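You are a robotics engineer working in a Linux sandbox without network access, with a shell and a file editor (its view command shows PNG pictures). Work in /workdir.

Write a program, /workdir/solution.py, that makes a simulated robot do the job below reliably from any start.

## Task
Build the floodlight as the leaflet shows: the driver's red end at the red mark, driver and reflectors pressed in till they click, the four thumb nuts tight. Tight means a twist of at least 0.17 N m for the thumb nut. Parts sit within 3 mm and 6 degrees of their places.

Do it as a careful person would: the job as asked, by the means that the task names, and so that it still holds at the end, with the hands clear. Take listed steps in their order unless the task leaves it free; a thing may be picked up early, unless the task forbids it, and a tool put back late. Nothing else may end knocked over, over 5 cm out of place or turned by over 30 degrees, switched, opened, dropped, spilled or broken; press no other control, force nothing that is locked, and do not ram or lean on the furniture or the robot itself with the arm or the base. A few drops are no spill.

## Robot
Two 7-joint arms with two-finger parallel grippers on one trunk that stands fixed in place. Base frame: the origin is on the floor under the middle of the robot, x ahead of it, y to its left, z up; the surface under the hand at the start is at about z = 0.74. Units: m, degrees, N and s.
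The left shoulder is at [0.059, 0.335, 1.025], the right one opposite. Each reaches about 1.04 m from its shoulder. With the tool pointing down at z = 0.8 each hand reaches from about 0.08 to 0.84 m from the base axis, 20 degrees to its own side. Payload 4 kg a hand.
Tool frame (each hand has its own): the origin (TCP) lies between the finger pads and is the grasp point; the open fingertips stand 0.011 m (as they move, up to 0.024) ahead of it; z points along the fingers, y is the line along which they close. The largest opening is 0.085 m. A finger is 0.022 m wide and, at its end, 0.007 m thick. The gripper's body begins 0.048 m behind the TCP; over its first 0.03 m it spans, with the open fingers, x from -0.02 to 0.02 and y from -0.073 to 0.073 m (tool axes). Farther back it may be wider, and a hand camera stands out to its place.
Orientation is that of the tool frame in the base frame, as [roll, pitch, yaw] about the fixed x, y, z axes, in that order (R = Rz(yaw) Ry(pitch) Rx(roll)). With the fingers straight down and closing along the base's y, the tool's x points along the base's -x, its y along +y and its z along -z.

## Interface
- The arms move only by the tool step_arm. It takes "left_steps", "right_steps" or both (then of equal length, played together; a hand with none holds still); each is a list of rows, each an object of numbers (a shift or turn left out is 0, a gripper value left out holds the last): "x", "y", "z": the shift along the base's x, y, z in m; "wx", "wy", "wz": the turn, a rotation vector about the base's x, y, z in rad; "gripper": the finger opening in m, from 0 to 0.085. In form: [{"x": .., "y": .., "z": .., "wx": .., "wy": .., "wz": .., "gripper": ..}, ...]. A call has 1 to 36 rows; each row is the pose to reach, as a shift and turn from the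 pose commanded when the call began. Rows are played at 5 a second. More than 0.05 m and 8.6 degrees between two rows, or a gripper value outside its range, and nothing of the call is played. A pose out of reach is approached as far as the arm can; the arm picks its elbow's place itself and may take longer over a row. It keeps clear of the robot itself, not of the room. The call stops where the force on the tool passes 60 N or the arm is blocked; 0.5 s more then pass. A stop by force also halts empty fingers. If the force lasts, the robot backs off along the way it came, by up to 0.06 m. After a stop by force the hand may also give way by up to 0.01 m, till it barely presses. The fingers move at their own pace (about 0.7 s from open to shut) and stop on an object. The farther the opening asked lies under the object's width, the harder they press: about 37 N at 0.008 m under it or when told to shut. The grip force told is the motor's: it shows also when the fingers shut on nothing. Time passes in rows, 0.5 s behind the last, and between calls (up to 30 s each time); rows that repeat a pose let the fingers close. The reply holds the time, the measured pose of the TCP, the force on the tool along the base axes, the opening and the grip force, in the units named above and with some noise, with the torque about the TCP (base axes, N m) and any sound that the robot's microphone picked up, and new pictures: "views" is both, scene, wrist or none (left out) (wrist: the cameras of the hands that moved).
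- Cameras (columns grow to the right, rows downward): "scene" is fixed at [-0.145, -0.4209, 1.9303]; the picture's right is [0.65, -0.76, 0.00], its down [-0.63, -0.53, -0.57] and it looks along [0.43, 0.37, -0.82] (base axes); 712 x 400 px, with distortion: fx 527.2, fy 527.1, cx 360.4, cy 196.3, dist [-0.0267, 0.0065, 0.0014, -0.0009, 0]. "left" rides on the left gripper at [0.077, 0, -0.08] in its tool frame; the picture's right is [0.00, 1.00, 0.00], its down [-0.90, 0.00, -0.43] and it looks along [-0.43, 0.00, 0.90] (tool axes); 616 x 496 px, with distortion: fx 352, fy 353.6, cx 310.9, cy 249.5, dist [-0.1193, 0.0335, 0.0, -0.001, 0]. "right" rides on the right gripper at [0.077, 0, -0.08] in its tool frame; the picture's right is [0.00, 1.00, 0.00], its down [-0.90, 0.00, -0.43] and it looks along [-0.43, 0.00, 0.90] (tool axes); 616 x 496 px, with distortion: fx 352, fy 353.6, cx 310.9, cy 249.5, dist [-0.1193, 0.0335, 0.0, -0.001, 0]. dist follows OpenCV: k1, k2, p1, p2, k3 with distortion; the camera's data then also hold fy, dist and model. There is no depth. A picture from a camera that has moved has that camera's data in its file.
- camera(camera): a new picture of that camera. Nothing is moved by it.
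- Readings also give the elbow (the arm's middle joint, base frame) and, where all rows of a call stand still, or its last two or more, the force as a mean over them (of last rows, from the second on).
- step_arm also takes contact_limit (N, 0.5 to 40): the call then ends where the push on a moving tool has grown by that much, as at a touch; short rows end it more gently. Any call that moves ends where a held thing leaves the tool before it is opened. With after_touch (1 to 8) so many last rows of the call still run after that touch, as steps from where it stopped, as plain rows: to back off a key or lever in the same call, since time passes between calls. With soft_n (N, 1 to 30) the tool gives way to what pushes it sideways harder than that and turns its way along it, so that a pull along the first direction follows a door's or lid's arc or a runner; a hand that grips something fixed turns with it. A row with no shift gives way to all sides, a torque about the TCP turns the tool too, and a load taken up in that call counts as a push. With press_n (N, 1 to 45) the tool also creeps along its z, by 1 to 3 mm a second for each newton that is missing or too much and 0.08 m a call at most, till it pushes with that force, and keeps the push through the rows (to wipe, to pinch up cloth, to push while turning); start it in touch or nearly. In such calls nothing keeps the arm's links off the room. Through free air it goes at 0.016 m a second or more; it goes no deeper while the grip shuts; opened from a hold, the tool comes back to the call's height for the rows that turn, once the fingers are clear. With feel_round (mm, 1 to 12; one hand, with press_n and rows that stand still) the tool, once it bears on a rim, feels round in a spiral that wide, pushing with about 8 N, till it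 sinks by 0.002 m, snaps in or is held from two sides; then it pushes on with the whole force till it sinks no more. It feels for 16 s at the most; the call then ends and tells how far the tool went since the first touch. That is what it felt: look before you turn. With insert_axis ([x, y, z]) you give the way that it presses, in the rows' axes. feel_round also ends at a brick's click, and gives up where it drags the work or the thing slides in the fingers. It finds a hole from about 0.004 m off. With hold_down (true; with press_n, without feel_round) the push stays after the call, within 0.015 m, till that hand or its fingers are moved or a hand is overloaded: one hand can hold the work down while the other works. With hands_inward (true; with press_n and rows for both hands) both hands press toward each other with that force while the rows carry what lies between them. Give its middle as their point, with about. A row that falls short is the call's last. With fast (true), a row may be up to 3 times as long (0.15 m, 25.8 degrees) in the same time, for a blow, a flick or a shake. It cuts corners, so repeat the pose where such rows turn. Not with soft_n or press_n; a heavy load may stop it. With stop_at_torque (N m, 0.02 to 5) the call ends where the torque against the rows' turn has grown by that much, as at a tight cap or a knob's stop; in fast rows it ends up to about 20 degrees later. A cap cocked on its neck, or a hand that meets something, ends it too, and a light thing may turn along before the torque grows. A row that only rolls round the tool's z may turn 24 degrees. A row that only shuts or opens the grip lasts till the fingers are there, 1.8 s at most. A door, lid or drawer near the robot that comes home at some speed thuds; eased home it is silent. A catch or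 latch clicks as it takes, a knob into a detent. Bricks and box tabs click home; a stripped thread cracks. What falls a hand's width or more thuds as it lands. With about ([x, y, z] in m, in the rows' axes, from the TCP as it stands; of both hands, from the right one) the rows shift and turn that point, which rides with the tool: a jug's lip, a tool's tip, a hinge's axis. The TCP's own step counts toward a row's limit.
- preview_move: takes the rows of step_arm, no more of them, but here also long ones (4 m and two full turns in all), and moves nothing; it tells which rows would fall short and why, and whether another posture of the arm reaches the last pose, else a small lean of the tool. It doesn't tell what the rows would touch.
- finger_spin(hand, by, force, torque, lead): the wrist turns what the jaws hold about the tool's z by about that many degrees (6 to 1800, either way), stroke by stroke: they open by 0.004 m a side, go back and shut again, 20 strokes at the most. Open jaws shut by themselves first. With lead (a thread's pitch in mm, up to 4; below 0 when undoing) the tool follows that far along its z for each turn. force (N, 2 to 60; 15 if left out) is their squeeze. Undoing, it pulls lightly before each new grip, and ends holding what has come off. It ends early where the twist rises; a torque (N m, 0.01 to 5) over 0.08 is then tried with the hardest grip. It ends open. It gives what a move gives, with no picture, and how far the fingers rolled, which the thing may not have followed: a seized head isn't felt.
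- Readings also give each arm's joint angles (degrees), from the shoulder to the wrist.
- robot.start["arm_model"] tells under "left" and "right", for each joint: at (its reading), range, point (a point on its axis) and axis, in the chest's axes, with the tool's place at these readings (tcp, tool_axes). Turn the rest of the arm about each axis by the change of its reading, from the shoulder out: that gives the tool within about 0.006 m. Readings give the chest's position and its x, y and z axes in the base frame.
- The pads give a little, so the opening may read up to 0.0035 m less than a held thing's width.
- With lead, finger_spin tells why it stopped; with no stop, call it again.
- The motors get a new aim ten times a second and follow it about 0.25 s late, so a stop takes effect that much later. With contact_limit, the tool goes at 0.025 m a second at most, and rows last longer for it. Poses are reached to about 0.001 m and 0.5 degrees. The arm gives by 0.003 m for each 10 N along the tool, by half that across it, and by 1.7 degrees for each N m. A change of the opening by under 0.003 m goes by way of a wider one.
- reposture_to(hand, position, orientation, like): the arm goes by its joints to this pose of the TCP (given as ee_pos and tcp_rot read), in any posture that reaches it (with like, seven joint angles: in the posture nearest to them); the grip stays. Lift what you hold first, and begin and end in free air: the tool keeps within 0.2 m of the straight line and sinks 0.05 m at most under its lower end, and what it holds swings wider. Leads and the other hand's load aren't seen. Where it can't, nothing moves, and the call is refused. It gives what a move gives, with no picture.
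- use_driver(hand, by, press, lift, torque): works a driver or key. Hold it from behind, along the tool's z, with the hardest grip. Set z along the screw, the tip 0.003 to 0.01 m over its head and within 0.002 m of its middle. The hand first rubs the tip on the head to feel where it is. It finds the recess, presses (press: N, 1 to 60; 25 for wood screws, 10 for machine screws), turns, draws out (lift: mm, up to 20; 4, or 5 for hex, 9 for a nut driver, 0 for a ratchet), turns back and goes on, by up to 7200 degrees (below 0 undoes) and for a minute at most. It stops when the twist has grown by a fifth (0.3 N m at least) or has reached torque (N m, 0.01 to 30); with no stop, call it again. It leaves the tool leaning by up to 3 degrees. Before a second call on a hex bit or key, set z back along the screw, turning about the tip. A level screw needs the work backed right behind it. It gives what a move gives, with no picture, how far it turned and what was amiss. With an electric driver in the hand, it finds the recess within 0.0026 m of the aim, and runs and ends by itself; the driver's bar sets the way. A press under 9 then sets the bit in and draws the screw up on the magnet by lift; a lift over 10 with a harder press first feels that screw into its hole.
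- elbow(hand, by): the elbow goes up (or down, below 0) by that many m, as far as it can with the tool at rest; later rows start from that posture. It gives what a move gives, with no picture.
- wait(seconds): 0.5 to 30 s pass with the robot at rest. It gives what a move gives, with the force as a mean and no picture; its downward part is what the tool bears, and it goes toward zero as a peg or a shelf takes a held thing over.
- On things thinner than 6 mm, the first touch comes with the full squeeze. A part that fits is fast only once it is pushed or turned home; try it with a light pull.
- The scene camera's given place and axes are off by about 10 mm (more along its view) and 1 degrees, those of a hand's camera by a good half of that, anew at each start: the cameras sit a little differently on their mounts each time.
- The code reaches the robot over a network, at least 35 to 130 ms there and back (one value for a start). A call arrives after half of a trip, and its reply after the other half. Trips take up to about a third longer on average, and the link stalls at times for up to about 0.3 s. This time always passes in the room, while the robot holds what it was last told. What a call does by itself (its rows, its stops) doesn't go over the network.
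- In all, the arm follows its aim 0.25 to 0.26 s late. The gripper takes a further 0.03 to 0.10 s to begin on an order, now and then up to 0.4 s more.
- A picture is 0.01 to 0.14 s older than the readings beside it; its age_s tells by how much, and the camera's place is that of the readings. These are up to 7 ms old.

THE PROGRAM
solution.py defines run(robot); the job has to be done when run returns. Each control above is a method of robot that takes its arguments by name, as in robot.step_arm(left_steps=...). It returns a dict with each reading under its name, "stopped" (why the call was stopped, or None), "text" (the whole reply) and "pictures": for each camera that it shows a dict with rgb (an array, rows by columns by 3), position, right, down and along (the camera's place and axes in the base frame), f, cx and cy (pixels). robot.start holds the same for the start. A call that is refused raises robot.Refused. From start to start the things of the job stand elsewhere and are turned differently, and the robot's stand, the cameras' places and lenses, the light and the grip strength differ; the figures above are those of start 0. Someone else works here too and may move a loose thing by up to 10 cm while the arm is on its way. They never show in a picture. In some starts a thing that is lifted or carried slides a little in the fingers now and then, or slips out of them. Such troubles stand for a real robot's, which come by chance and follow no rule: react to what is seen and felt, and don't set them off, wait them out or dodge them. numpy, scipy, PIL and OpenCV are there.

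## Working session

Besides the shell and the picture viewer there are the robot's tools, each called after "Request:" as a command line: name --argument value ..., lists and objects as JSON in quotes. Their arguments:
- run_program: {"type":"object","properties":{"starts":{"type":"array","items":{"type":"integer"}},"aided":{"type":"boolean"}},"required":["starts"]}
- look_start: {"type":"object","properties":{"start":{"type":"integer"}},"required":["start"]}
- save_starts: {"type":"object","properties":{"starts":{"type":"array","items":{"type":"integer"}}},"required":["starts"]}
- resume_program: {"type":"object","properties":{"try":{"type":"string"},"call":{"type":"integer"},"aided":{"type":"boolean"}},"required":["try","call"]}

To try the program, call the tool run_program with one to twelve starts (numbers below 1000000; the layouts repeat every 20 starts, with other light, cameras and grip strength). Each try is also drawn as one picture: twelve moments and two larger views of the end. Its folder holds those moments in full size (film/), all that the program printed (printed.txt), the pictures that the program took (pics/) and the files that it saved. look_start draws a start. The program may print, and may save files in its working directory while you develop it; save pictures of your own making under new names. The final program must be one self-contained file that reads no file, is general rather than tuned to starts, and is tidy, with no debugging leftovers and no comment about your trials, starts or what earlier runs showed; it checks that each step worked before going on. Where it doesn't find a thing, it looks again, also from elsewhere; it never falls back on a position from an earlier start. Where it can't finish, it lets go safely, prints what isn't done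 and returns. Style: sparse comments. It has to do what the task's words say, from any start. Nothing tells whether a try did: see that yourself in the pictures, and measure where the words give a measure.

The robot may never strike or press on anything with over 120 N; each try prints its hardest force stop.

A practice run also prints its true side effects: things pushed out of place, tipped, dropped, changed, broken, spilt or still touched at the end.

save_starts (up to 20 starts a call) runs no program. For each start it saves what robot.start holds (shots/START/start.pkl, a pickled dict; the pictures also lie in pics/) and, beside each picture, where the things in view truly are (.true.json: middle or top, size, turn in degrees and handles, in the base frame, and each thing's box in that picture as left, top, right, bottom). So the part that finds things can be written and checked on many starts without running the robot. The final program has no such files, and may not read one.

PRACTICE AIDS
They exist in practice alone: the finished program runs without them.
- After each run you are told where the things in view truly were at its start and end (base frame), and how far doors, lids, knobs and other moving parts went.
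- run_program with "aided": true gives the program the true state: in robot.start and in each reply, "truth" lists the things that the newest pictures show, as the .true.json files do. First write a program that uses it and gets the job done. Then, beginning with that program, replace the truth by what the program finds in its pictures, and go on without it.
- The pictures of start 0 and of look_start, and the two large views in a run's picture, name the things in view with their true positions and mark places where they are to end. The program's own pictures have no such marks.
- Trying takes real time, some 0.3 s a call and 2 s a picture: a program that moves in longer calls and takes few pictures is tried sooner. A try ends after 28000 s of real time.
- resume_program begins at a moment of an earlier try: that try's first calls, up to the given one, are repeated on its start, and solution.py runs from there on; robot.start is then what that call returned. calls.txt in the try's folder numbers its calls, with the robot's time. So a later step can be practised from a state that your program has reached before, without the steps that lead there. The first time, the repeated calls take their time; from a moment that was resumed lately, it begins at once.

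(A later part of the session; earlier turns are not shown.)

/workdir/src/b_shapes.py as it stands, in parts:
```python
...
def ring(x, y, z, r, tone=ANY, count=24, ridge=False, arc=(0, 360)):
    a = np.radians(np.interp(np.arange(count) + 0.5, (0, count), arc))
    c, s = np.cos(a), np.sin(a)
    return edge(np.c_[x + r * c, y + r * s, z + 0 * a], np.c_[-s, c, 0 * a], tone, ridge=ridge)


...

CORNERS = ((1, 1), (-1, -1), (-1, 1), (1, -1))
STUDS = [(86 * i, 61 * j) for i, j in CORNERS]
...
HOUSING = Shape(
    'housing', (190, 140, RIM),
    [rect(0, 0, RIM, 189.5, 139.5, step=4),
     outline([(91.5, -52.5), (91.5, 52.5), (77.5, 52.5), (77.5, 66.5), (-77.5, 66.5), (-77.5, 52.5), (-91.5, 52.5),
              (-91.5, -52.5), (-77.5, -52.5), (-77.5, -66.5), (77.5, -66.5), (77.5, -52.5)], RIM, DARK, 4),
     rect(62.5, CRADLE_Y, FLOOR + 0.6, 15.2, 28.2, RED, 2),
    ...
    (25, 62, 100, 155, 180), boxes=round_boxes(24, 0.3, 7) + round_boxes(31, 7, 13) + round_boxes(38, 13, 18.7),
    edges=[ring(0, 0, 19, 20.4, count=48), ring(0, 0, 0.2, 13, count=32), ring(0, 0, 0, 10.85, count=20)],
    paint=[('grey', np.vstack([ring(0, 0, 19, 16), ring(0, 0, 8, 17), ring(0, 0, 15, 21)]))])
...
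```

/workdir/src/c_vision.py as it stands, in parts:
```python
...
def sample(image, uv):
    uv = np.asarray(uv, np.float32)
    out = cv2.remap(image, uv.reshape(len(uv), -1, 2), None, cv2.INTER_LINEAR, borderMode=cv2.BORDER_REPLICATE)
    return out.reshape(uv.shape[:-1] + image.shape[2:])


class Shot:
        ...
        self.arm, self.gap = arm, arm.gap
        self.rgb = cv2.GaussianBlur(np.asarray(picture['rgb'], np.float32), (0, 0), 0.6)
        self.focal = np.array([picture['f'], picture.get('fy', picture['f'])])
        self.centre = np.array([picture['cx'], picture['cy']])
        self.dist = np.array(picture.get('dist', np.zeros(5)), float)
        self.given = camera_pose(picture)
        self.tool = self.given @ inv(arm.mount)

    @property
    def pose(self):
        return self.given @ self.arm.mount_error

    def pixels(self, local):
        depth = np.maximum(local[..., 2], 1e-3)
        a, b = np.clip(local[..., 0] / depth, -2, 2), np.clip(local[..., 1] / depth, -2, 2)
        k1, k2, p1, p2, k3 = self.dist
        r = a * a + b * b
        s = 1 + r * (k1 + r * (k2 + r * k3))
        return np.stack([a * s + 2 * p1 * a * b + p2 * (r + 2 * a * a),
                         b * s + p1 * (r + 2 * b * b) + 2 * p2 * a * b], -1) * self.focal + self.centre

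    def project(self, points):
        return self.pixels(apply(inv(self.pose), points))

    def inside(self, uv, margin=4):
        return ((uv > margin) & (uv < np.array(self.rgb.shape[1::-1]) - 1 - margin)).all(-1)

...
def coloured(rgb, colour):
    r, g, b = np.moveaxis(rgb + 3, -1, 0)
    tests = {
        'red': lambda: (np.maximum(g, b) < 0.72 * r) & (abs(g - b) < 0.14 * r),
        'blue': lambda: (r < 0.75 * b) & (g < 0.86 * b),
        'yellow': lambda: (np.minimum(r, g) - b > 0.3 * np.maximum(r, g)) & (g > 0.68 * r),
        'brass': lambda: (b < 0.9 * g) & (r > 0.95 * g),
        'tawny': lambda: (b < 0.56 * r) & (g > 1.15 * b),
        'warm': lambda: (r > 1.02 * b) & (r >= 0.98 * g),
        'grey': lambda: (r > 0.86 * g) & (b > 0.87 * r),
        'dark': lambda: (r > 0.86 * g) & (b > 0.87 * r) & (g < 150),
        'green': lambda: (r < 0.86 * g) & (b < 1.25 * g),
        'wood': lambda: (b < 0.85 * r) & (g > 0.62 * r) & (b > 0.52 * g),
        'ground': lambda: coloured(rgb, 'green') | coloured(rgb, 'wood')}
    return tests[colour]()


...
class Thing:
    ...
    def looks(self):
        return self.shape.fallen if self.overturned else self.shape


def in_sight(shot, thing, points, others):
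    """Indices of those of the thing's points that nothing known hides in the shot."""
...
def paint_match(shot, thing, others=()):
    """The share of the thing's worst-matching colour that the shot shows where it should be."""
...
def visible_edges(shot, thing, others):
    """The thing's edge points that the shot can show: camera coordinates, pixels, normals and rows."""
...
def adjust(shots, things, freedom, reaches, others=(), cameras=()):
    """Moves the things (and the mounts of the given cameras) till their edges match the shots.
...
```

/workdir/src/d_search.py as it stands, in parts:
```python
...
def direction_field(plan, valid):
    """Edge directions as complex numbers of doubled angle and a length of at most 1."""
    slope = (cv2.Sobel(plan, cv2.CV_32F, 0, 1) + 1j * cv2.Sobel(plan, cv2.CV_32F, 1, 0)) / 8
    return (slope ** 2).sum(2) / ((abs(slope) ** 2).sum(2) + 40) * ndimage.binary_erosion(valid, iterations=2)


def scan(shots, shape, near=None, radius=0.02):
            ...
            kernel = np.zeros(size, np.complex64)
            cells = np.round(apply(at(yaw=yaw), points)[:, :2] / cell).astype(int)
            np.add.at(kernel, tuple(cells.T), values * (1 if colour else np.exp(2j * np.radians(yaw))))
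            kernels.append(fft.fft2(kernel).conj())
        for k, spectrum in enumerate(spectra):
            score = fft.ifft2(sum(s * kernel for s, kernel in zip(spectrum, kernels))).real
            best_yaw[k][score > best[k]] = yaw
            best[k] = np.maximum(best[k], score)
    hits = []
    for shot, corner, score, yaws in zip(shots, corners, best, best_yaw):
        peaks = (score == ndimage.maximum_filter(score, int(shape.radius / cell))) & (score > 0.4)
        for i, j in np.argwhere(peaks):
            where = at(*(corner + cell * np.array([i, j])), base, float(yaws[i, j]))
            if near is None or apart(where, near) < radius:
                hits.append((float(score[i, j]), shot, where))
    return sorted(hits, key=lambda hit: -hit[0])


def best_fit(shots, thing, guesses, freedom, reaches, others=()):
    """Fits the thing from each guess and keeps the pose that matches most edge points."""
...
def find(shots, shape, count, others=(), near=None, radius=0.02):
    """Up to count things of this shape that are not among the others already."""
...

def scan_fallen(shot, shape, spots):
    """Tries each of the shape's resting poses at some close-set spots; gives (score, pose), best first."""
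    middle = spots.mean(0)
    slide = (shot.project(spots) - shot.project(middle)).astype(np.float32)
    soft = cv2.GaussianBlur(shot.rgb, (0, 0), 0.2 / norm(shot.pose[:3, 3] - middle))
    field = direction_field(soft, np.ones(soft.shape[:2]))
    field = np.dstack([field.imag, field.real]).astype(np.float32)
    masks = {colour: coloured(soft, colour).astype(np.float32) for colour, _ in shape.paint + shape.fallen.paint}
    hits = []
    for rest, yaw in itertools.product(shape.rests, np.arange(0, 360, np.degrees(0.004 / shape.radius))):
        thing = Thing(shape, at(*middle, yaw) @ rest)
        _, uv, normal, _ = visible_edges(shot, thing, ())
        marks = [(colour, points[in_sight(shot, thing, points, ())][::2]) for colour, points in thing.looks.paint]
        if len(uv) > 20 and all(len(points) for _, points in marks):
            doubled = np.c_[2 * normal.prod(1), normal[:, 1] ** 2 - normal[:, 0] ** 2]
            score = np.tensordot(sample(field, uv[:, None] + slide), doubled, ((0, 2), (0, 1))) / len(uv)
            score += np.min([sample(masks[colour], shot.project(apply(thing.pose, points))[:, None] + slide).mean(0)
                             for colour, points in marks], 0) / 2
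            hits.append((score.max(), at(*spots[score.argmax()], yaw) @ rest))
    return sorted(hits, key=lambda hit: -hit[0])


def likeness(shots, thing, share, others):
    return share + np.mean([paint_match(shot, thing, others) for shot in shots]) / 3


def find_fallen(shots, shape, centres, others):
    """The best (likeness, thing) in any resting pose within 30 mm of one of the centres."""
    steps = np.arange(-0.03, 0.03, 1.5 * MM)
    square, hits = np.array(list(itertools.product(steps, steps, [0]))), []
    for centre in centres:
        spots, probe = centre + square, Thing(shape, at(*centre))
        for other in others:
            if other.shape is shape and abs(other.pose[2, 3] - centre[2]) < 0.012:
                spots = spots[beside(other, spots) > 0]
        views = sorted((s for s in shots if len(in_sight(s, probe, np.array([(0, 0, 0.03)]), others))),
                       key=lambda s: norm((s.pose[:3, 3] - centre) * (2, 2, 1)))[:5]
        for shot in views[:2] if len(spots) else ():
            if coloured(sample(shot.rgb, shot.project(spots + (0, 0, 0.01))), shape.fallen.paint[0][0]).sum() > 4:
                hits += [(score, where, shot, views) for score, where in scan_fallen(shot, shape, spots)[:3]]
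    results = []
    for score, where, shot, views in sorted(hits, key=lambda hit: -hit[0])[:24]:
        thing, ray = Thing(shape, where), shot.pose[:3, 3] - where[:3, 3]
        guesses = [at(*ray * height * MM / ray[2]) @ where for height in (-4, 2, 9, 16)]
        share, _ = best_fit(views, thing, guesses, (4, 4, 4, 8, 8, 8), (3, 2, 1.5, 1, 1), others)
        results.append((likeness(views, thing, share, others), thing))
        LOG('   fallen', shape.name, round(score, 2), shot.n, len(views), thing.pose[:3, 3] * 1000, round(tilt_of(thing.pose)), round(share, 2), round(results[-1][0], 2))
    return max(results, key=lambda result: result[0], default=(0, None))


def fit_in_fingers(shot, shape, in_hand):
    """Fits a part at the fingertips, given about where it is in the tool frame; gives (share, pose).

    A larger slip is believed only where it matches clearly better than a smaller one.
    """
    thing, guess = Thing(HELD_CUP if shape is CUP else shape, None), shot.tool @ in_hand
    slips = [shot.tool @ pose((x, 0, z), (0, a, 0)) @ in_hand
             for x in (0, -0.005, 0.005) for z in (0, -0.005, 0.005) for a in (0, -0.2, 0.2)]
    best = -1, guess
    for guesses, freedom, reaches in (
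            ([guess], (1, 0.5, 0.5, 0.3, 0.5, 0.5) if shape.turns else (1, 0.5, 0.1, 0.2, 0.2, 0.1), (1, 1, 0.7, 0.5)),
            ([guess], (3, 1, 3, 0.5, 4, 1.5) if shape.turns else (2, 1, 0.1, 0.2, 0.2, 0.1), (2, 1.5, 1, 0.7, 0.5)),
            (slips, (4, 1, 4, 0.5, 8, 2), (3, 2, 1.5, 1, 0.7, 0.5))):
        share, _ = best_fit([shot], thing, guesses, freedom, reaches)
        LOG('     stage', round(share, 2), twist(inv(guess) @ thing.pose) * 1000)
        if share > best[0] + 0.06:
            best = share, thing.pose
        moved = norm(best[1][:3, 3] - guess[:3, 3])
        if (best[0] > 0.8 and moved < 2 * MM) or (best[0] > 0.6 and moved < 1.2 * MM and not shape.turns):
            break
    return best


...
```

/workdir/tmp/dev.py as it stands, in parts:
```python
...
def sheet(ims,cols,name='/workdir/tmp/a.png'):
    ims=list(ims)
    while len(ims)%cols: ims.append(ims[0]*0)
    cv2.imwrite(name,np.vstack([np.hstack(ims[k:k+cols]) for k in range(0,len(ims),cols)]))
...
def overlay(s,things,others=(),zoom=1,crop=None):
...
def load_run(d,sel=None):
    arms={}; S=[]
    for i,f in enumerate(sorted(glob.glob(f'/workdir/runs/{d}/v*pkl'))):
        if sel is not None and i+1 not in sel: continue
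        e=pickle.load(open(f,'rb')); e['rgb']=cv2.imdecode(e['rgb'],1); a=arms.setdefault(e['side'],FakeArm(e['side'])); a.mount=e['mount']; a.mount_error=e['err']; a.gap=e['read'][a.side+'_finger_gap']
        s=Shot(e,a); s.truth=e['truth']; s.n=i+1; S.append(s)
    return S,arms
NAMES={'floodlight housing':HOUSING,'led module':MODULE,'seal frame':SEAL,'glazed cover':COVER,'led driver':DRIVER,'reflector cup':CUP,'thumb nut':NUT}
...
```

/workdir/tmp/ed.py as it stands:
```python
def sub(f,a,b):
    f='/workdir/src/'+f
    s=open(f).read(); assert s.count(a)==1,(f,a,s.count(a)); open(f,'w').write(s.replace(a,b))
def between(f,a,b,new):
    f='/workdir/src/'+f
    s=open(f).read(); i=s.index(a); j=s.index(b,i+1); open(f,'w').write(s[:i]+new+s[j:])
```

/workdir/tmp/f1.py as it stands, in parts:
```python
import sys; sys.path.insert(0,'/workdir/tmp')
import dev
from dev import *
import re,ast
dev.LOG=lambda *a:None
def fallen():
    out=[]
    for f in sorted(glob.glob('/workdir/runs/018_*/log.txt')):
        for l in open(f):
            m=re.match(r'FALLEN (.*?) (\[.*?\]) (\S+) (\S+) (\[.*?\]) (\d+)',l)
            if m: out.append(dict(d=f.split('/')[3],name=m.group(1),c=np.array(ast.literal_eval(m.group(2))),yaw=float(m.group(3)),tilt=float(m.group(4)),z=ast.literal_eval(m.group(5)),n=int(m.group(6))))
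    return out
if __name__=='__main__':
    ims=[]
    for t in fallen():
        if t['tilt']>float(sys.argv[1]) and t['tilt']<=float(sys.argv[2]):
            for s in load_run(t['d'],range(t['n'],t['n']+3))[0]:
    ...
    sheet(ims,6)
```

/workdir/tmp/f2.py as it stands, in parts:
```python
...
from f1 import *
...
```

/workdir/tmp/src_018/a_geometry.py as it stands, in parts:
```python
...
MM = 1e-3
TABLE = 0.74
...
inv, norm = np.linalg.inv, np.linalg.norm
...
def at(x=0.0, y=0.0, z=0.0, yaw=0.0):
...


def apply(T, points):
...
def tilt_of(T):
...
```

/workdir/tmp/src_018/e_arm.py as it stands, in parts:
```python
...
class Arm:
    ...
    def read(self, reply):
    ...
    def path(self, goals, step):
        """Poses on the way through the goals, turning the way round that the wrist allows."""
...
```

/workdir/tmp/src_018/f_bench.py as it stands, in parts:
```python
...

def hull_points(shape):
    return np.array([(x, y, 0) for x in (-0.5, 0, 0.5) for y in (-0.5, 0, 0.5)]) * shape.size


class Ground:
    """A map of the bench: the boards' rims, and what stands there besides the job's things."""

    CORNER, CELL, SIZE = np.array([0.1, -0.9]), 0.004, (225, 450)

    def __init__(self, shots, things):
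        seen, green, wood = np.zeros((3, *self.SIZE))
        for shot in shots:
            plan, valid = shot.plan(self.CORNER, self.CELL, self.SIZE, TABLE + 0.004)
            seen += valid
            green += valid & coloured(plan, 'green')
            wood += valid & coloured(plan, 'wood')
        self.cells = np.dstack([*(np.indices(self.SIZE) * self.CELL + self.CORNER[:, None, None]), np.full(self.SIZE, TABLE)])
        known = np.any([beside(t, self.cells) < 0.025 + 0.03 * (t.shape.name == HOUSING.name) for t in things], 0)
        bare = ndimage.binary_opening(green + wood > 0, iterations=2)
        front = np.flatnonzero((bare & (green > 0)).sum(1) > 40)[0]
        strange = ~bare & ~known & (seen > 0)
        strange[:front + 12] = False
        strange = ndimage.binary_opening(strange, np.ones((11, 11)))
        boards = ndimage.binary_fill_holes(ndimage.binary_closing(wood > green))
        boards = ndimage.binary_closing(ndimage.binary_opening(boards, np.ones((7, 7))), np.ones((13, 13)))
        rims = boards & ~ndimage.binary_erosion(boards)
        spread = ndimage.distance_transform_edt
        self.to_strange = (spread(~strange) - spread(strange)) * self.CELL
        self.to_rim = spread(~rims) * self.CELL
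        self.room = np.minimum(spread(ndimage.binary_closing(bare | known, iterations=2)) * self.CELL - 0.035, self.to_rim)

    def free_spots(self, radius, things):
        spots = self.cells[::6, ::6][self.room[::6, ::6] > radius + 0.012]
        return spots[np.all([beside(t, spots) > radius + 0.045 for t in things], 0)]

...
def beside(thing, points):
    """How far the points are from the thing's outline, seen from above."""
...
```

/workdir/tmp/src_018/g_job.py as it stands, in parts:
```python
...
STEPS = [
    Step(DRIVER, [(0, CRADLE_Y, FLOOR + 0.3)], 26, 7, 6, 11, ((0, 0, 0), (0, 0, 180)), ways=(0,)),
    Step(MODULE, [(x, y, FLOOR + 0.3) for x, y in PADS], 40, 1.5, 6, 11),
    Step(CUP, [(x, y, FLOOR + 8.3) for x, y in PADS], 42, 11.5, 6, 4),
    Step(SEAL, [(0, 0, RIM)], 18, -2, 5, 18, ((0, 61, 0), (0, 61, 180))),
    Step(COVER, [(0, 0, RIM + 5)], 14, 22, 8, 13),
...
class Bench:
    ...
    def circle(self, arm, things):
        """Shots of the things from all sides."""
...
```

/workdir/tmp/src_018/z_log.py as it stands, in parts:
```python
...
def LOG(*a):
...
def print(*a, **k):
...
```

View /workdir/tmp/a.png

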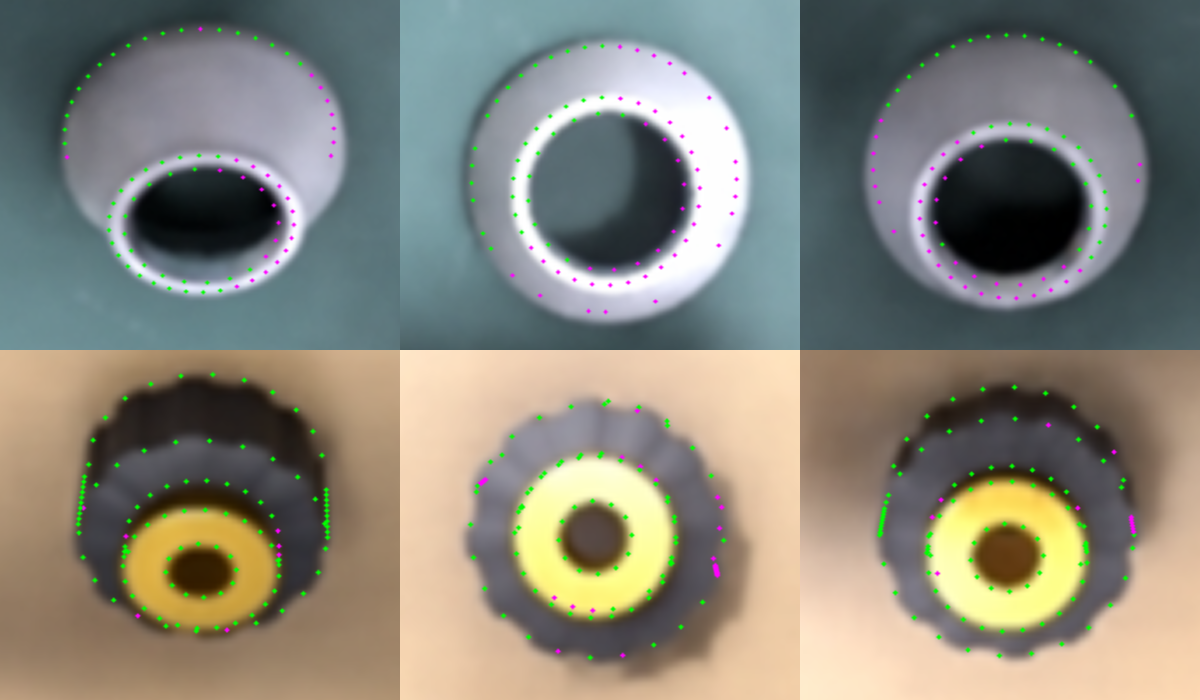

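```bash
cd /workdir && cat > tmp/e.py <<'E'
import sys; sys.path.insert(0,'/workdir/tmp')
from ed import *
sub('b_shapes.py',"edges=[ring(0, 0, 19, 20.4, count=48), ring(0, 0, 0.2, 13, count=32), ring(0, 0, 0, 10.85, count=20)]","edges=[ring(0, 0, 19, 20.5, count=48), ring(0, 0, 15, 21), ring(0, 0, 0, 13.3, count=32), ring(0, 0, 0.3, 10.7)]")
sub('c_vision.py',"'tawny': lambda: (b < 0.56 * r) & (g > 1.15 * b)","'tawny': lambda: (b < 0.56 * r) & (g > 1.15 * b) | coloured(rgb, 'yellow')")
sub('d_search.py','''    hits = []
    for rest, yaw in itertools.product(shape.rests, np.arange''','''    hits = {}
    for (k, rest), yaw in itertools.product(enumerate(shape.rests), np.arange''')
sub('d_search.py','''            hits.append((score.max(), at(*spots[score.argmax()], yaw) @ rest))
    return sorted(hits, key=lambda hit: -hit[0])''','''            if k not in hits or score.max() > hits[k][0]:
                hits[k] = score.max(), at(*spots[score.argmax()], yaw) @ rest
    return sorted(hits.values(), key=lambda hit: -hit[0])''')
sub('d_search.py','scan_fallen(shot, shape, spots)[:3]','scan_fallen(shot, shape, spots)[:4]')
E
python3 tmp/e.py; python3 tmp/f2.py 40 180
cat > tmp/f4.py <<'E'
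import sys,time; sys.path.insert(0,'/workdir/tmp')
from f1 import *
cv2.setNumThreads(1)
def truth(S):
    T={}
    for s in S:
        for t in s.truth:
            if t['name'] in NAMES:
                th=Thing(NAMES[t['name']],at(*t['centre'],t['yaw'])@at(0,-.014*(t['name']=='floodlight housing'),-t['size'][2]/2)); th.t=t; T[(t['name'],*np.round(t['centre'][:2],2))]=th
    return list(T.values())
for d,n in eval(sys.argv[1]):
    S=load_run(d,range(n,n+12))[0]; T=truth(S)
    for f in T:
        if f.t['tilt']<12 or f.pose[2,3]<.5: continue
        others=[t for t in T if t is not f]; H=[t for t in T if t.shape is HOUSING][0]
        g=Ground(S,others); step=[s for s in STEPS if s.shape is f.shape][0]
        up=find(S,f.shape,1,others)
        cs=[c+(0,0,.003) for c in g.cells[::15,::15][(g.to_strange[::15,::15]>-.02)&(g.room[::15,::15]>-.034)] if beside(H,c)>-.025]+[apply(H.pose,(x,y,step.seats[0][2,3])) for x in (-.06,0,.06) for y in (-.03,.03)]
        L=[]; dev.LOG=lambda *a:L.append(a)
        t0=time.time(); r,th=find_fallen(S,f.shape,cs,others); dev.LOG=lambda *a:None
        err=lambda th:((apply(th.pose,(0,0,f.shape.size[2]/2))-f.t['centre'])*1000).round(1)
        print(d,f.shape.name,f.t['tilt'],'| upright',[err(u) for u in up],'|',round(r,2),round(tilt_of(th.pose)),err(th),'false',max([a[-1] for a in L if norm(a[5][:2]/1000-f.t['centre'][:2])>.03],default=0),len(cs),round(time.time()-t0),flush=True)
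E
export OMP_NUM_THREADS=1 OPENBLAS_NUM_THREADS=1; (timeout 500 python3 tmp/f4.py "[('018_start16',56),('018_start20',56),('017_start11',36)]" > tmp/o1.txt 2>&1 &) ; timeout 500 python3 tmp/f4.py "[('018_start21',56),('017_start10',119),('018_start18',56)]"; cat tmp/o1.txt
```

```text
018_start16 reflector cup 62.0 1.02 63 [-0.09 -0.95  0.4 ] [0.69 0.94 0.85] 4.4
018_start18 reflector cup 62.0 0.97 62 [ 0.83 -0.8   1.02] [1.   1.   0.96] 4.3
018_start20 reflector cup 180.0 0.91 178 [-0.12 -0.44  0.84] [1. 1. 1.] 5.7
018_start20 thumb nut 90.0 0.97 8 [ 32.3  -24.6   -4.24] [1.   0.83 1.  ] 3.5
018_start20 thumb nut 90.0 1.12 89 [ 0.66 -1.08 -0.97] [0.9  0.82 0.62] 2.9
018_start21 led module 162.0 1.15 161 [ 1.38 -0.27  0.39] [0.76 0.83 0.83] 11.0
018_start21 reflector cup 62.0 0.96 62 [ 0.52 -0.68  0.04] [0.83 0.96 0.92] 5.1
018_start21 thumb nut 90.0 0.98 89 [ 0.76  0.05 -0.91] [0.56 0.46 0.55] 4.4
018_start21 thumb nut 180.0 1.05 178 [-0.45 -0.3  -0.82] [0.39 0.58 0.66] 4.0
018_start21 thumb nut 90.0 1.04 89 [-0.3  -0.1  -0.93] [0.49 0.37 0.38] 4.2
```

```bash
cd /workdir && cat > tmp/f5.py <<'E'
import sys,time; sys.path.insert(0,'/workdir/tmp')
from f1 import *
exec(open('/workdir/tmp/f4.py').read().split('for d,n in')[0])
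ims=[]
for d,n in eval(sys.argv[1]):
    S=load_run(d,range(n,n+12))[0]; T=truth(S); others=[t for t in T if t.t['tilt']<12]
    g=Ground(S,others); seen,odd=np.zeros((2,*g.SIZE)); col=np.zeros((*g.SIZE,3))
    for s in S:
        plan,valid=s.plan(g.CORNER,g.CELL,g.SIZE,TABLE+.012); seen+=valid; odd+=valid&(~coloured(plan,'ground')|coloured(plan,'tawny')); col+=plan*valid[...,None]
    m=(odd>.7*seen)&(seen>1); known=np.any([beside(t,g.cells)<.004 for t in others],0)
    im=(col/np.maximum(seen,1)[...,None])[:,:,::-1].astype(np.uint8).copy()
    im[m&~known&(g.to_strange>0)]=(255,0,255); im[g.to_strange<=0]//=3
    im=cv2.resize(im,None,fx=1.6,fy=1.6,interpolation=0)
    for t in T:
        if t not in others: cv2.circle(im,tuple(((t.pose[:2,3]-g.CORNER)/g.CELL*1.6)[::-1].astype(int).tolist()),14,(0,255,255))
    ims.append(im[::-1,::-1])
sheet(ims,2)
E
time python3 tmp/f5.py "[('018_start21',56),('017_start10',119),('018_start18',56),('018_start16',56),('018_start20',56),('017_start11',36)]"
```

```text
real	0m9.901s
user	0m5.250s
sys	0m0.324s
```

View /workdir/tmp/a.png

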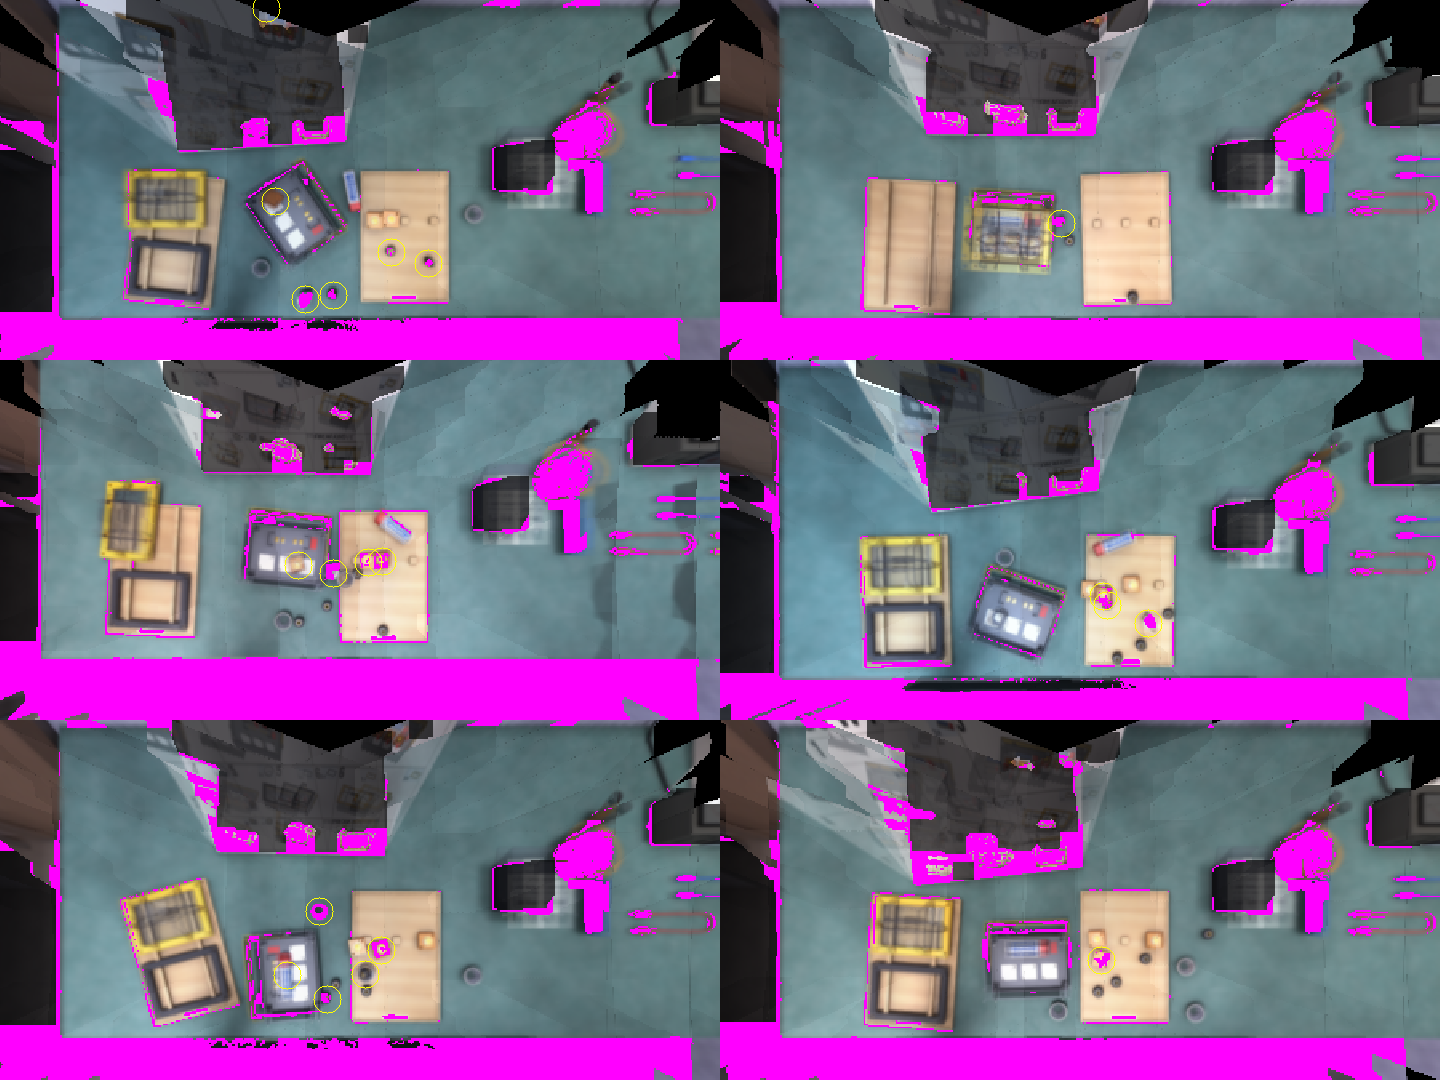

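```bash
cd /workdir && cat > tmp/e.py <<'E'
import sys; sys.path.insert(0,'/workdir/tmp')
from ed import *
between('d_search.py','def scan_fallen','def fit_in_fingers','''def scan_fallen(shot, shape, spots):
    """Tries each of the shape's resting poses at some close-set spots; gives the likeliest poses."""
    middle = spots.mean(0)
    slide = np.float32(shot.project(spots) - shot.project(middle))
    soft = cv2.GaussianBlur(shot.rgb, (0, 0), 0.2 / norm(shot.pose[:3, 3] - middle))
    field = direction_field(soft, np.ones(soft.shape[:2]))
    field = np.float32(np.dstack([field.imag, field.real]))
    masks = {colour: np.float32(coloured(soft, colour)) for colour, _ in shape.paint + shape.fallen.paint}
    hits = {}
    for (k, rest), yaw in itertools.product(enumerate(shape.rests), np.arange(0, 360, np.degrees(0.004 / shape.radius))):
        thing = Thing(shape, at(*middle, yaw) @ rest)
        _, uv, normal, _ = visible_edges(shot, thing, ())
        marks = [(colour, shot.project(apply(thing.pose, points[in_sight(shot, thing, points, ())][::2])))
                 for colour, points in thing.looks.paint]
        if len(uv) > 20 and all(len(points) for _, points in marks):
            doubled = np.float32(np.c_[2 * normal.prod(1), normal[:, 1] ** 2 - normal[:, 0] ** 2])
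            score = np.einsum('knc,kc->n', sample(field, np.float32(uv)[:, None] + slide), doubled) / len(uv)
            score += np.min([sample(masks[colour], np.float32(points)[:, None] + slide).mean(0) for colour, points in marks], 0) / 2
            if k not in hits or score.max() > hits[k][0]:
                hits[k] = score.max(), at(*spots[score.argmax()], yaw) @ rest
    return [where for _, where in sorted(hits.values(), key=lambda hit: -hit[0])[:5]]


def best_views(shots, thing, others):
    top = apply(inv(thing.pose), [thing.pose[:3, 3] + (0, 0, 0.045)])
    views = [s for s in shots if len(in_sight(s, thing, top, others)) and s.inside(s.project(thing.pose[:3, 3]))]
    return sorted(views, key=lambda s: norm((s.pose[:3, 3] - thing.pose[:3, 3]) * (2, 2, 1)))[:5]


def likeness(shots, thing, guesses, others):
    """Fits the thing freely and rates how well its edges and colours match; a clear match gives about 1."""
    share, _ = best_fit(shots, thing, guesses, (4, 4, 4, 8, 8, 6), (2.5, 2, 1.5, 1, 1, 0.7), others)
    return share + sum(paint_match(shot, thing, others) for shot in shots) / (3 * max(len(shots), 2))


def find_fallen(shots, shape, centre, others, half=0.03):
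    """The best (likeness, thing) in any resting pose near the centre."""
    steps = np.arange(-half, half, 2 * MM)
    spots, results = centre + list(itertools.product(steps, steps, [0])), [(0, None)]
    for other in others:
        if other.shape is shape and abs(other.pose[2, 3] - centre[2]) < 0.012:
            spots = spots[beside(other, spots) > -0.005]
    views = best_views(shots, Thing(shape, at(*centre)), others) if len(spots) else []
    for shot in views[:2]:
        if coloured(sample(shot.rgb, shot.project(spots + (0, 0, 0.01))), shape.fallen.paint[0][0]).sum() > 2:
            for where in scan_fallen(shot, shape, spots):
                thing, ray = Thing(shape, where), shot.pose[:3, 3] - where[:3, 3]
                guesses = [at(*ray * height * MM / ray[2]) @ where for height in (-4, 2, 9, 16)]
                results.append((likeness(views, thing, guesses, others), thing))
                LOG('   fallen', shape.name, shot.n, len(views), thing.pose[:3, 3] * 1000, round(tilt_of(thing.pose)), round(results[-1][0], 2))
    return max(results, key=lambda result: result[0])


''')
sub('f_bench.py','''        seen, green, wood = np.zeros((3, *self.SIZE))''','''        seen, green, wood, odd = np.zeros((4, *self.SIZE))''')
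sub('f_bench.py','''            wood += valid & coloured(plan, 'wood')
''','''            wood += valid & coloured(plan, 'wood')
            plan, valid = shot.plan(self.CORNER, self.CELL, self.SIZE, TABLE + 0.014)
            odd += valid * np.where(coloured(plan, 'ground') & ~coloured(plan, 'tawny'), -2, 1)
''')
sub('f_bench.py','''
    def free_spots''','''        odd = (odd > 0) & (self.to_strange > 0) & np.all([beside(t, self.cells) > 0.004 for t in things], 0)
        labels, count = ndimage.label(ndimage.binary_opening(odd, np.ones((3, 3))))
        patches = [self.cells[labels == k + 1] for k in range(count)]
        self.oddments = [patch.mean(0) + (0, 0, 0.003) for patch in patches if len(patch) < 300]

    def free_spots''')
E
python3 tmp/e.py
cat > tmp/f4.py <<'E'
import sys,time; sys.path.insert(0,'/workdir/tmp')
from f1 import *
cv2.setNumThreads(1)
def truth(S):
    T={}
    for s in S:
        for t in s.truth:
            if t['name'] in NAMES:
                th=Thing(NAMES[t['name']],at(*t['centre'],t['yaw'])@at(0,-.014*(t['name']=='floodlight housing'),-t['size'][2]/2)); th.t=t; T[(t['name'],*np.round(t['centre'][:2],2))]=th
    return list(T.values())
for d,n in eval(sys.argv[1]):
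    S=load_run(d,range(n,n+12))[0]; T=truth(S)
    for f in T:
        if f.t['tilt']<20 or f.pose[2,3]<.5: continue
        others=[t for t in T if t is not f]; H=[t for t in T if t.shape is HOUSING][0]
        g=Ground(S,others); step=[s for s in STEPS if s.shape is f.shape][0]
        err=lambda th:((apply(th.pose,(0,0,f.shape.size[2]/2))-f.t['centre'])*1000).round(1)
        up=[(round(likeness(best_views(S,u,others),u,[u.pose],others),2),err(u)) for u in find(S,f.shape,1,others)]
        cs=[c for c in g.oddments if norm(c-H.pose[:3,3])<.55]+[apply(H.pose,(x,y,step.seats[0][2,3])) for x in (-.055,0,.055) for y in (-.03,.03)]
        t0=time.time(); R=[find_fallen(S,f.shape,c,others) for c in cs]; r,th=max(R,key=lambda r:r[0])
        print(d,f.shape.name,f.t['tilt'],'| upright',up,'|',round(r,2),th and (round(tilt_of(th.pose)),err(th)),'false',round(max([a for a,t in R if t and norm(err(t))>30],default=0),2),len(cs),round(time.time()-t0),flush=True)
E
export OMP_NUM_THREADS=1 OPENBLAS_NUM_THREADS=1; (timeout 560 python3 tmp/f4.py "[('017_start11',36),('018_start20',56),('018_start16',56)]" > tmp/o1.txt 2>&1 &) ; timeout 560 python3 tmp/f4.py "[('017_start10',119),('018_start21',56),('018_start18',56)]" | sed 's/np.float64//g;s/array//g'; cat tmp/o1.txt| sed 's/np.float64//g;s/array//g'
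```

```text
017_start10 thumb nut 90 | upright [] | 0.98 (22, ([ 37.5, 143.4,  17.4])) false 0.98 15 49
018_start21 LED module 162 | upright [] | 1.12 (162, ([ 1.4, -0.2,  1.1])) false 0.59 19 127
018_start21 reflector 62 | upright [((0.55), ([ 254.2, -535. ,   34.3]))] | 1.07 (61, ([ 0.2, -1.2,  3.1])) false 1.01 20 81
018_start21 thumb nut 90 | upright [((0.66), ([ 3.4, -0.2,  1.5]))] | 0.65 (173, ([396.6,  12.3,  10.2])) false 0.65 19 40
018_start21 thumb nut 180 | upright [((0.78), ([ 0.2, -0.8, -3.7]))] | 0.65 (173, ([289.6, 158.3,   9.2])) false 0.65 19 42
018_start21 thumb nut 90 | upright [] | 0.65 (173, ([316.6, 251.3,   4.2])) false 0.65 19 24
017_start11 LED module 180 | upright [((0.55), ([ 15.3, 506.3,  -6.1]))] | 1.05 (180, ([ 0.5, -0.4,  1.6])) false 0.83 21 96
018_start20 driver 24 | upright [((0.9), ([ 0.1, -4.1, -5.8]))] | 0.62 (91, ([ 47.4, -32.9,  -0.7])) false 0.62 20 47
018_start20 reflector 180 | upright [((0.99), ([  0.3,  -1.1, -17.1]))] | 1.17 (179, ([-0. , -0.7,  1.5])) false 1.12 21 136
018_start20 thumb nut 90 | upright [((0.58), ([ 4.2, -2.4,  3.2]))] | 0.78 (75, ([145.7, 179. ,  16.2])) false 0.78 21 54
018_start20 thumb nut 90 | upright [] | 0.78 (75, ([ 82.7, 276. ,   9.2])) false 0.78 20 52
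018_start16 reflector 62 | upright [((0.65), ([127.4, 549.2,  17.2]))] | 1.07 (63, ([ 0.7, -0.8,  0.1])) false 1.04 16 104
```

```bash
cd /workdir && cat > tmp/e.py <<'E'
import sys; sys.path.insert(0,'/workdir/tmp')
from ed import *
sub('d_search.py','''    return share + sum(paint''','''    sunk = apply(thing.pose, hull_points(thing.shape))[:, 2].min() < TABLE - 0.006
    if sunk or any(o.shape is thing.shape and o is not thing and norm(o.middle - thing.middle) < 0.015 for o in others):
        return 0
    return share + sum(paint''')
sub('d_search.py',"shot.project(spots + (0, 0, 0.01))), shape","shot.project(2 * spots - centre)), shape")
sub('c_vision.py','''    @property
    def overturned''','''    @property
    def middle(self):
        return apply(self.pose, (0, 0, self.shape.size[2] / 2))

    @property
    def overturned''')
between('f_bench.py','def hull_points','class Ground','')
sub('b_shapes.py','''CORNERS = ''','''def hull_points(shape):
    if not shape.turns:
        return shape.fallen.edges[shape.fallen.edges[:, 9] == 0, :3][::3]
    return np.array(list(itertools.product((-0.5, 0, 0.5), (-0.5, 0, 0.5), (0, 1)))) * shape.size


CORNERS = ''')
sub('f_bench.py',"'tawny'), -2, 1)","'tawny'), -3, 2)")
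sub('f_bench.py',"TABLE + 0.014)","TABLE + 0.016)")
E
python3 tmp/e.py; sed -i "s/th.t=t; T/th.t=t; th.pose[2,3]+=0; T/" tmp/f4.py
export OMP_NUM_THREADS=1 OPENBLAS_NUM_THREADS=1; (timeout 560 python3 tmp/f4.py "[('017_start11',36),('018_start20',56)]" > tmp/o1.txt 2>&1 &) ; timeout 560 python3 tmp/f4.py "[('017_start10',119),('018_start21',56),('018_start16',56)]" | sed 's/np.float64//g;s/array//g'; cat tmp/o1.txt| sed 's/np.float64//g;s/array//g'
```

```text
017_start10 thumb nut 90 | upright [] | 1.02 (153, ([24.8, 31.6, 16.9])) false 1.02 19 70
018_start21 LED module 162 | upright [] | 1.12 (162, ([ 1.4, -0.2,  1.1])) false 0.58 18 139
018_start21 reflector 62 | upright [((0.55), ([ 254.2, -535. ,   34.3]))] | 1.09 (62, ([-0. , -1. ,  1.3])) false 0.99 19 99
018_start21 thumb nut 90 | upright [((0.66), ([ 3.4, -0.2,  1.5]))] | 0.94 (85, ([-0.6, -0.1, -1.2])) false 0.65 19 51
018_start21 thumb nut 180 | upright [((0.78), ([ 0.2, -0.8, -3.7]))] | 0.65 (173, ([289.6, 158.3,   9.2])) false 0.65 18 50
018_start21 thumb nut 90 | upright [] | 0.9 (88, ([ 0.1, -0.3, -1.3])) false 0.65 19 65
017_start11 LED module 180 | upright [((0.55), ([ 15.3, 506.3,  -6.1]))] | 1.06 (180, ([ 0.5, -0.4,  1.6])) false 0.83 23 139
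018_start20 driver 24 | upright [((0.9), ([ 0.1, -4.1, -5.8]))] | 1.06 (25, ([-0. ,  0.4, -0.4])) false 0.7 13 137
018_start20 reflector 180 | upright [(0, ([  0.3,  -1.1, -17.1]))] | 1.17 (178, ([ 0. , -0.8,  1.6])) false 1.1 14 84
018_start20 thumb nut 90 | upright [((0.58), ([ 4.2, -2.4,  3.2]))] | 0.78 (75, ([145.7, 179. ,  16.2])) false 0.78 14 56
018_start20 thumb nut 90 | upright [] | 0.78 (75, ([ 82.7, 276. ,   9.2])) false 0.78 13 43
```

```bash
cd /workdir && cat > tmp/f6.py <<'E'
import sys,time; sys.path.insert(0,'/workdir/tmp')
from f1 import *
exec(open('/workdir/tmp/f4.py').read().split('for d,n in')[0])
ims=[]
for d,n,name,tilt in eval(sys.argv[1]):
    S=load_run(d,range(n,n+12))[0]; T=truth(S); f=[t for t in T if t.shape.name.startswith(name) and t.t['tilt']==tilt][0]
    others=[t for t in T if t is not f]; H=[t for t in T if t.shape is HOUSING][0]
    g=Ground(S,others); step=[s for s in STEPS if s.shape is f.shape][0]
    print(d,name,f.t['centre'],'nearest oddment',min(norm(c[:2]-f.pose[:2,3]) for c in g.oddments))
    cs=[c for c in g.oddments if norm(c-H.pose[:3,3])<.55]+[apply(H.pose,(x,y,step.seats[0][2,3])) for x in (-.055,0,.055) for y in (-.03,.03)]
    R=sorted([(*find_fallen(S,f.shape,c,others),c) for c in cs],key=lambda r:-r[0])
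    for r,th,c in R[:3]:
        V=best_views(S,Thing(f.shape,at(*c)),others)
        print(round(r,2),th.middle,round(tilt_of(th.pose)),len(V),adjust(V,[th],(.1,)*6,(.7,),others))
        ims+=[overlay(s,[th],others,zoom=3,crop=(200,200)) for s in (V*2)[:2]]
sheet(ims,6,sys.argv[2])
E
export OMP_NUM_THREADS=1 OPENBLAS_NUM_THREADS=1; python3 tmp/f6.py "[('017_start10',119,'thumb',90),('018_start20',56,'refl',180)]" tmp/a1.png > tmp/o1.txt & python3 tmp/f6.py "[('018_start20',56,'thumb',90),('018_start21',56,'thumb',180)]" tmp/a2.png; wait; cat tmp/o1.txt; python3 -c "
import cv2,numpy as np
cv2.imwrite('tmp/a.png',np.vstack([cv2.imread('tmp/a1.png'),cv2.imread('tmp/a2.png')]))"
```

```text
018_start20 thumb [0.301, 0.082, 0.752] nearest oddment 0.006082762530298166
0.78 [0.45 0.26 0.77] 75 4 [(np.float64(0.7052980132450332), 213)]
0.72 [0.3  0.09 0.75] 86 4 [(np.float64(0.5639097744360902), 150)]
0.68 [0.27 0.22 0.77] 34 4 [(np.float64(0.5217391304347826), 36)]
018_start21 thumb [0.369, -0.079, 0.754] nearest oddment 0.2741277074649697
0.65 [0.66 0.08 0.76] 173 2 [(np.float64(0.5504587155963303), 120)]
0.63 [0.66 0.08 0.76] 86 3 [(np.float64(0.5673469387755102), 139)]
0.61 [0.67 0.28 0.76] 88 4 [(np.float64(0.5), 156)]
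017_start10 thumb [0.442, 0.047, 0.753] nearest oddment 0.0039051248379533823
1.02 [0.47 0.08 0.77] 153 4 [(np.float64(0.8571428571428571), 42)]
0.98 [0.48 0.19 0.77] 22 4 [(np.float64(0.7), 14)]
0.87 [0.44 0.05 0.75] 88 4 [(np.float64(0.8153034300791556), 309)]
018_start20 refl [0.52, 0.1, 0.749] nearest oddment 0.009956822886617353
1.17 [0.52 0.1  0.75] 178 4 [(np.float64(0.8456221198156681), 367)]
1.1 [0.73 0.14 0.78] 64 2 [(np.float64(0.7619047619047619), 128)]
0.89 [0.28 0.2  0.78] 57 4 [(np.float64(0.5468277945619335), 181)]
```

View /workdir/tmp/a.png

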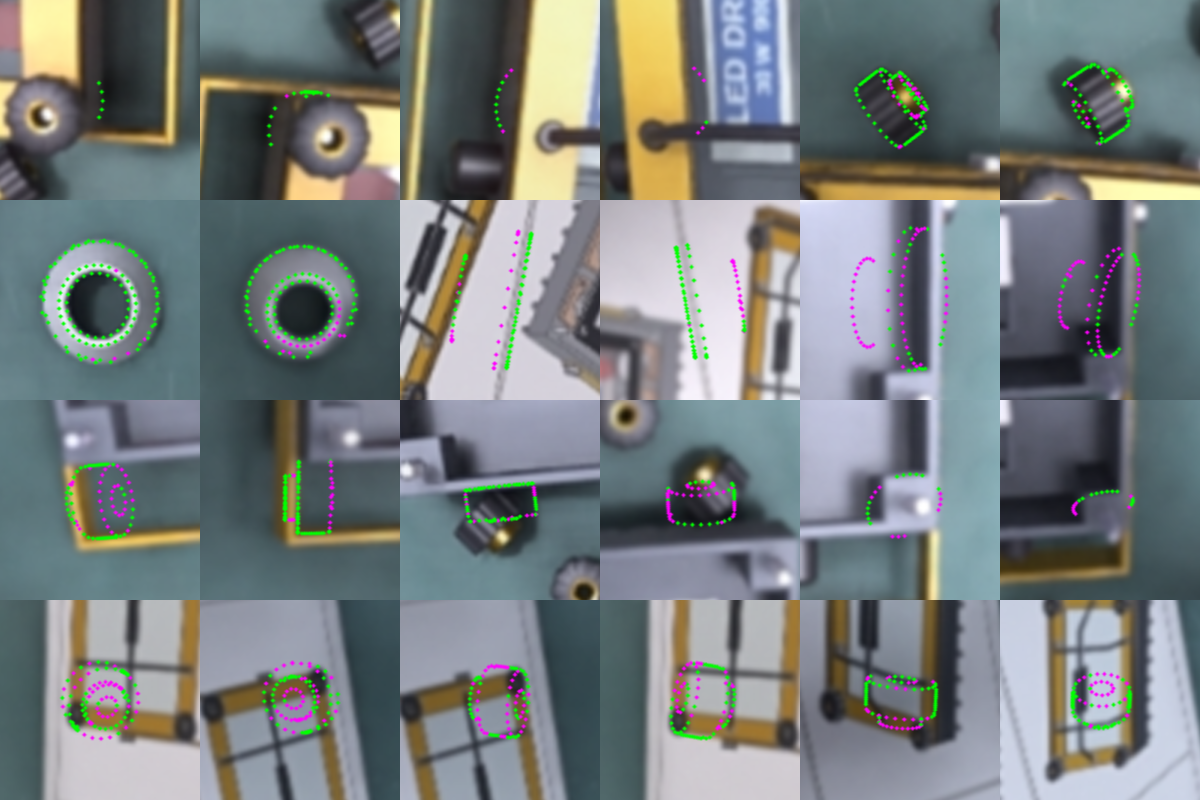

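```bash
cd /workdir; python3 - <<'E'
import glob,re,numpy as np
for f in sorted(glob.glob('runs/01[37]_*/log.txt')):
    cur=None; acc=np.zeros(6); mx=np.zeros(6); ev=[]
    def flush():
        if cur and (np.hypot(mx[3],mx[4])>45 or abs(mx[:3]).max()>3): print(f.split('/')[1],cur,mx.round(0),ev[:3])
    for l in open(f):
        m=re.match(r'(driver|LED module|reflector|seal frame|cover|thumb nut) ',l)
        if m: flush(); cur=l.strip(); acc=np.zeros(6); mx=np.zeros(6); ev=[]
        m=re.match(r'  held \d+ \S+ \[(.*?)\]',l)
        if m:
            acc+=np.array(m.group(1).split(),float); mx=np.where(abs(acc)>abs(mx),acc,mx)
        if l.startswith(('Looking','  pressed 5','  thread False')): ev.append(l.strip()[:40])
    flush()
E
```

```text
013_start1 reflector right 0.21 call 221 [ -2.  -1.   3.   3. -15.   0.] ['pressed 5 [ 2.1 -0.5 -3.1 -1.  10.1 -1.4']
013_start1 reflector right 0.26 call 261 [ -1.  -1.  -1.   1. 156.   1.] ['pressed 5 [ 0.2 -0.6  1.1  0.6 -0.6  0.2']
013_start1 thumb nut left 0.1 call 558 [ 1.  0.  1. -4. 47.  0.] ['pressed 5 [ 0.1  0.1 -7.1 -6.   0.5  1.3']
013_start4 thumb nut right 1.87 call 489 [  4.  -1.  -3.   1. -53.  -0.] ['pressed 5 [ 0.4  0.  -5.8 -3.  -1.7  1.9', 'Looking again: the thumb nut does not co']
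017_start10 reflector right 0.09 call 225 [  8.   1.  -3.   1. -57.   0.] []
017_start10 seal frame left 0.15 call 296 [  0.   0.  -3.  13. -35.   2.] []
017_start10 cover left 0.13 call 326 [  1.  -1.  -6. -12.   2.   3.] []
017_start13 thumb nut left 1.13 call 731 [  3.  -0.  -6.   3. -27.   0.] []
017_start14 reflector left 0.14 call 216 [  -2.    0.    3.   -2. -141.    1.] []
017_start2 driver left 0.22 call 49 [ -2.  -0.  -1.  -1. -82.  -7.] ['pressed 5 [-0.2  0.1  0.1  1.4  5.5 -0.5']
017_start2 reflector left 0.65 call 257 [   35.     3.   -10.    17. -1157.    14.] ['pressed 5 [   5.4   -2.1   -1.8   28.3 -', 'pressed 5 [  12.6   -5.5   -8.9   -5.8 -', 'pressed 5 [ -21.8    0.7   -6.8   49.4 -']
017_start3 seal frame left 0.49 call 321 [-0. -0. -5. 10. 11. -2.] []
017_start6 driver right 0.31 call 49 [  1.   1.   1. -10.  47.  -9.] []
017_start6 reflector right 0.92 call 262 [  3.   1.  -2.  -4. -13.   0.] []
017_start6 thumb nut left 1.12 call 554 [  3.  -2.  -6.   5. -52.   1.] ['thread False']
```

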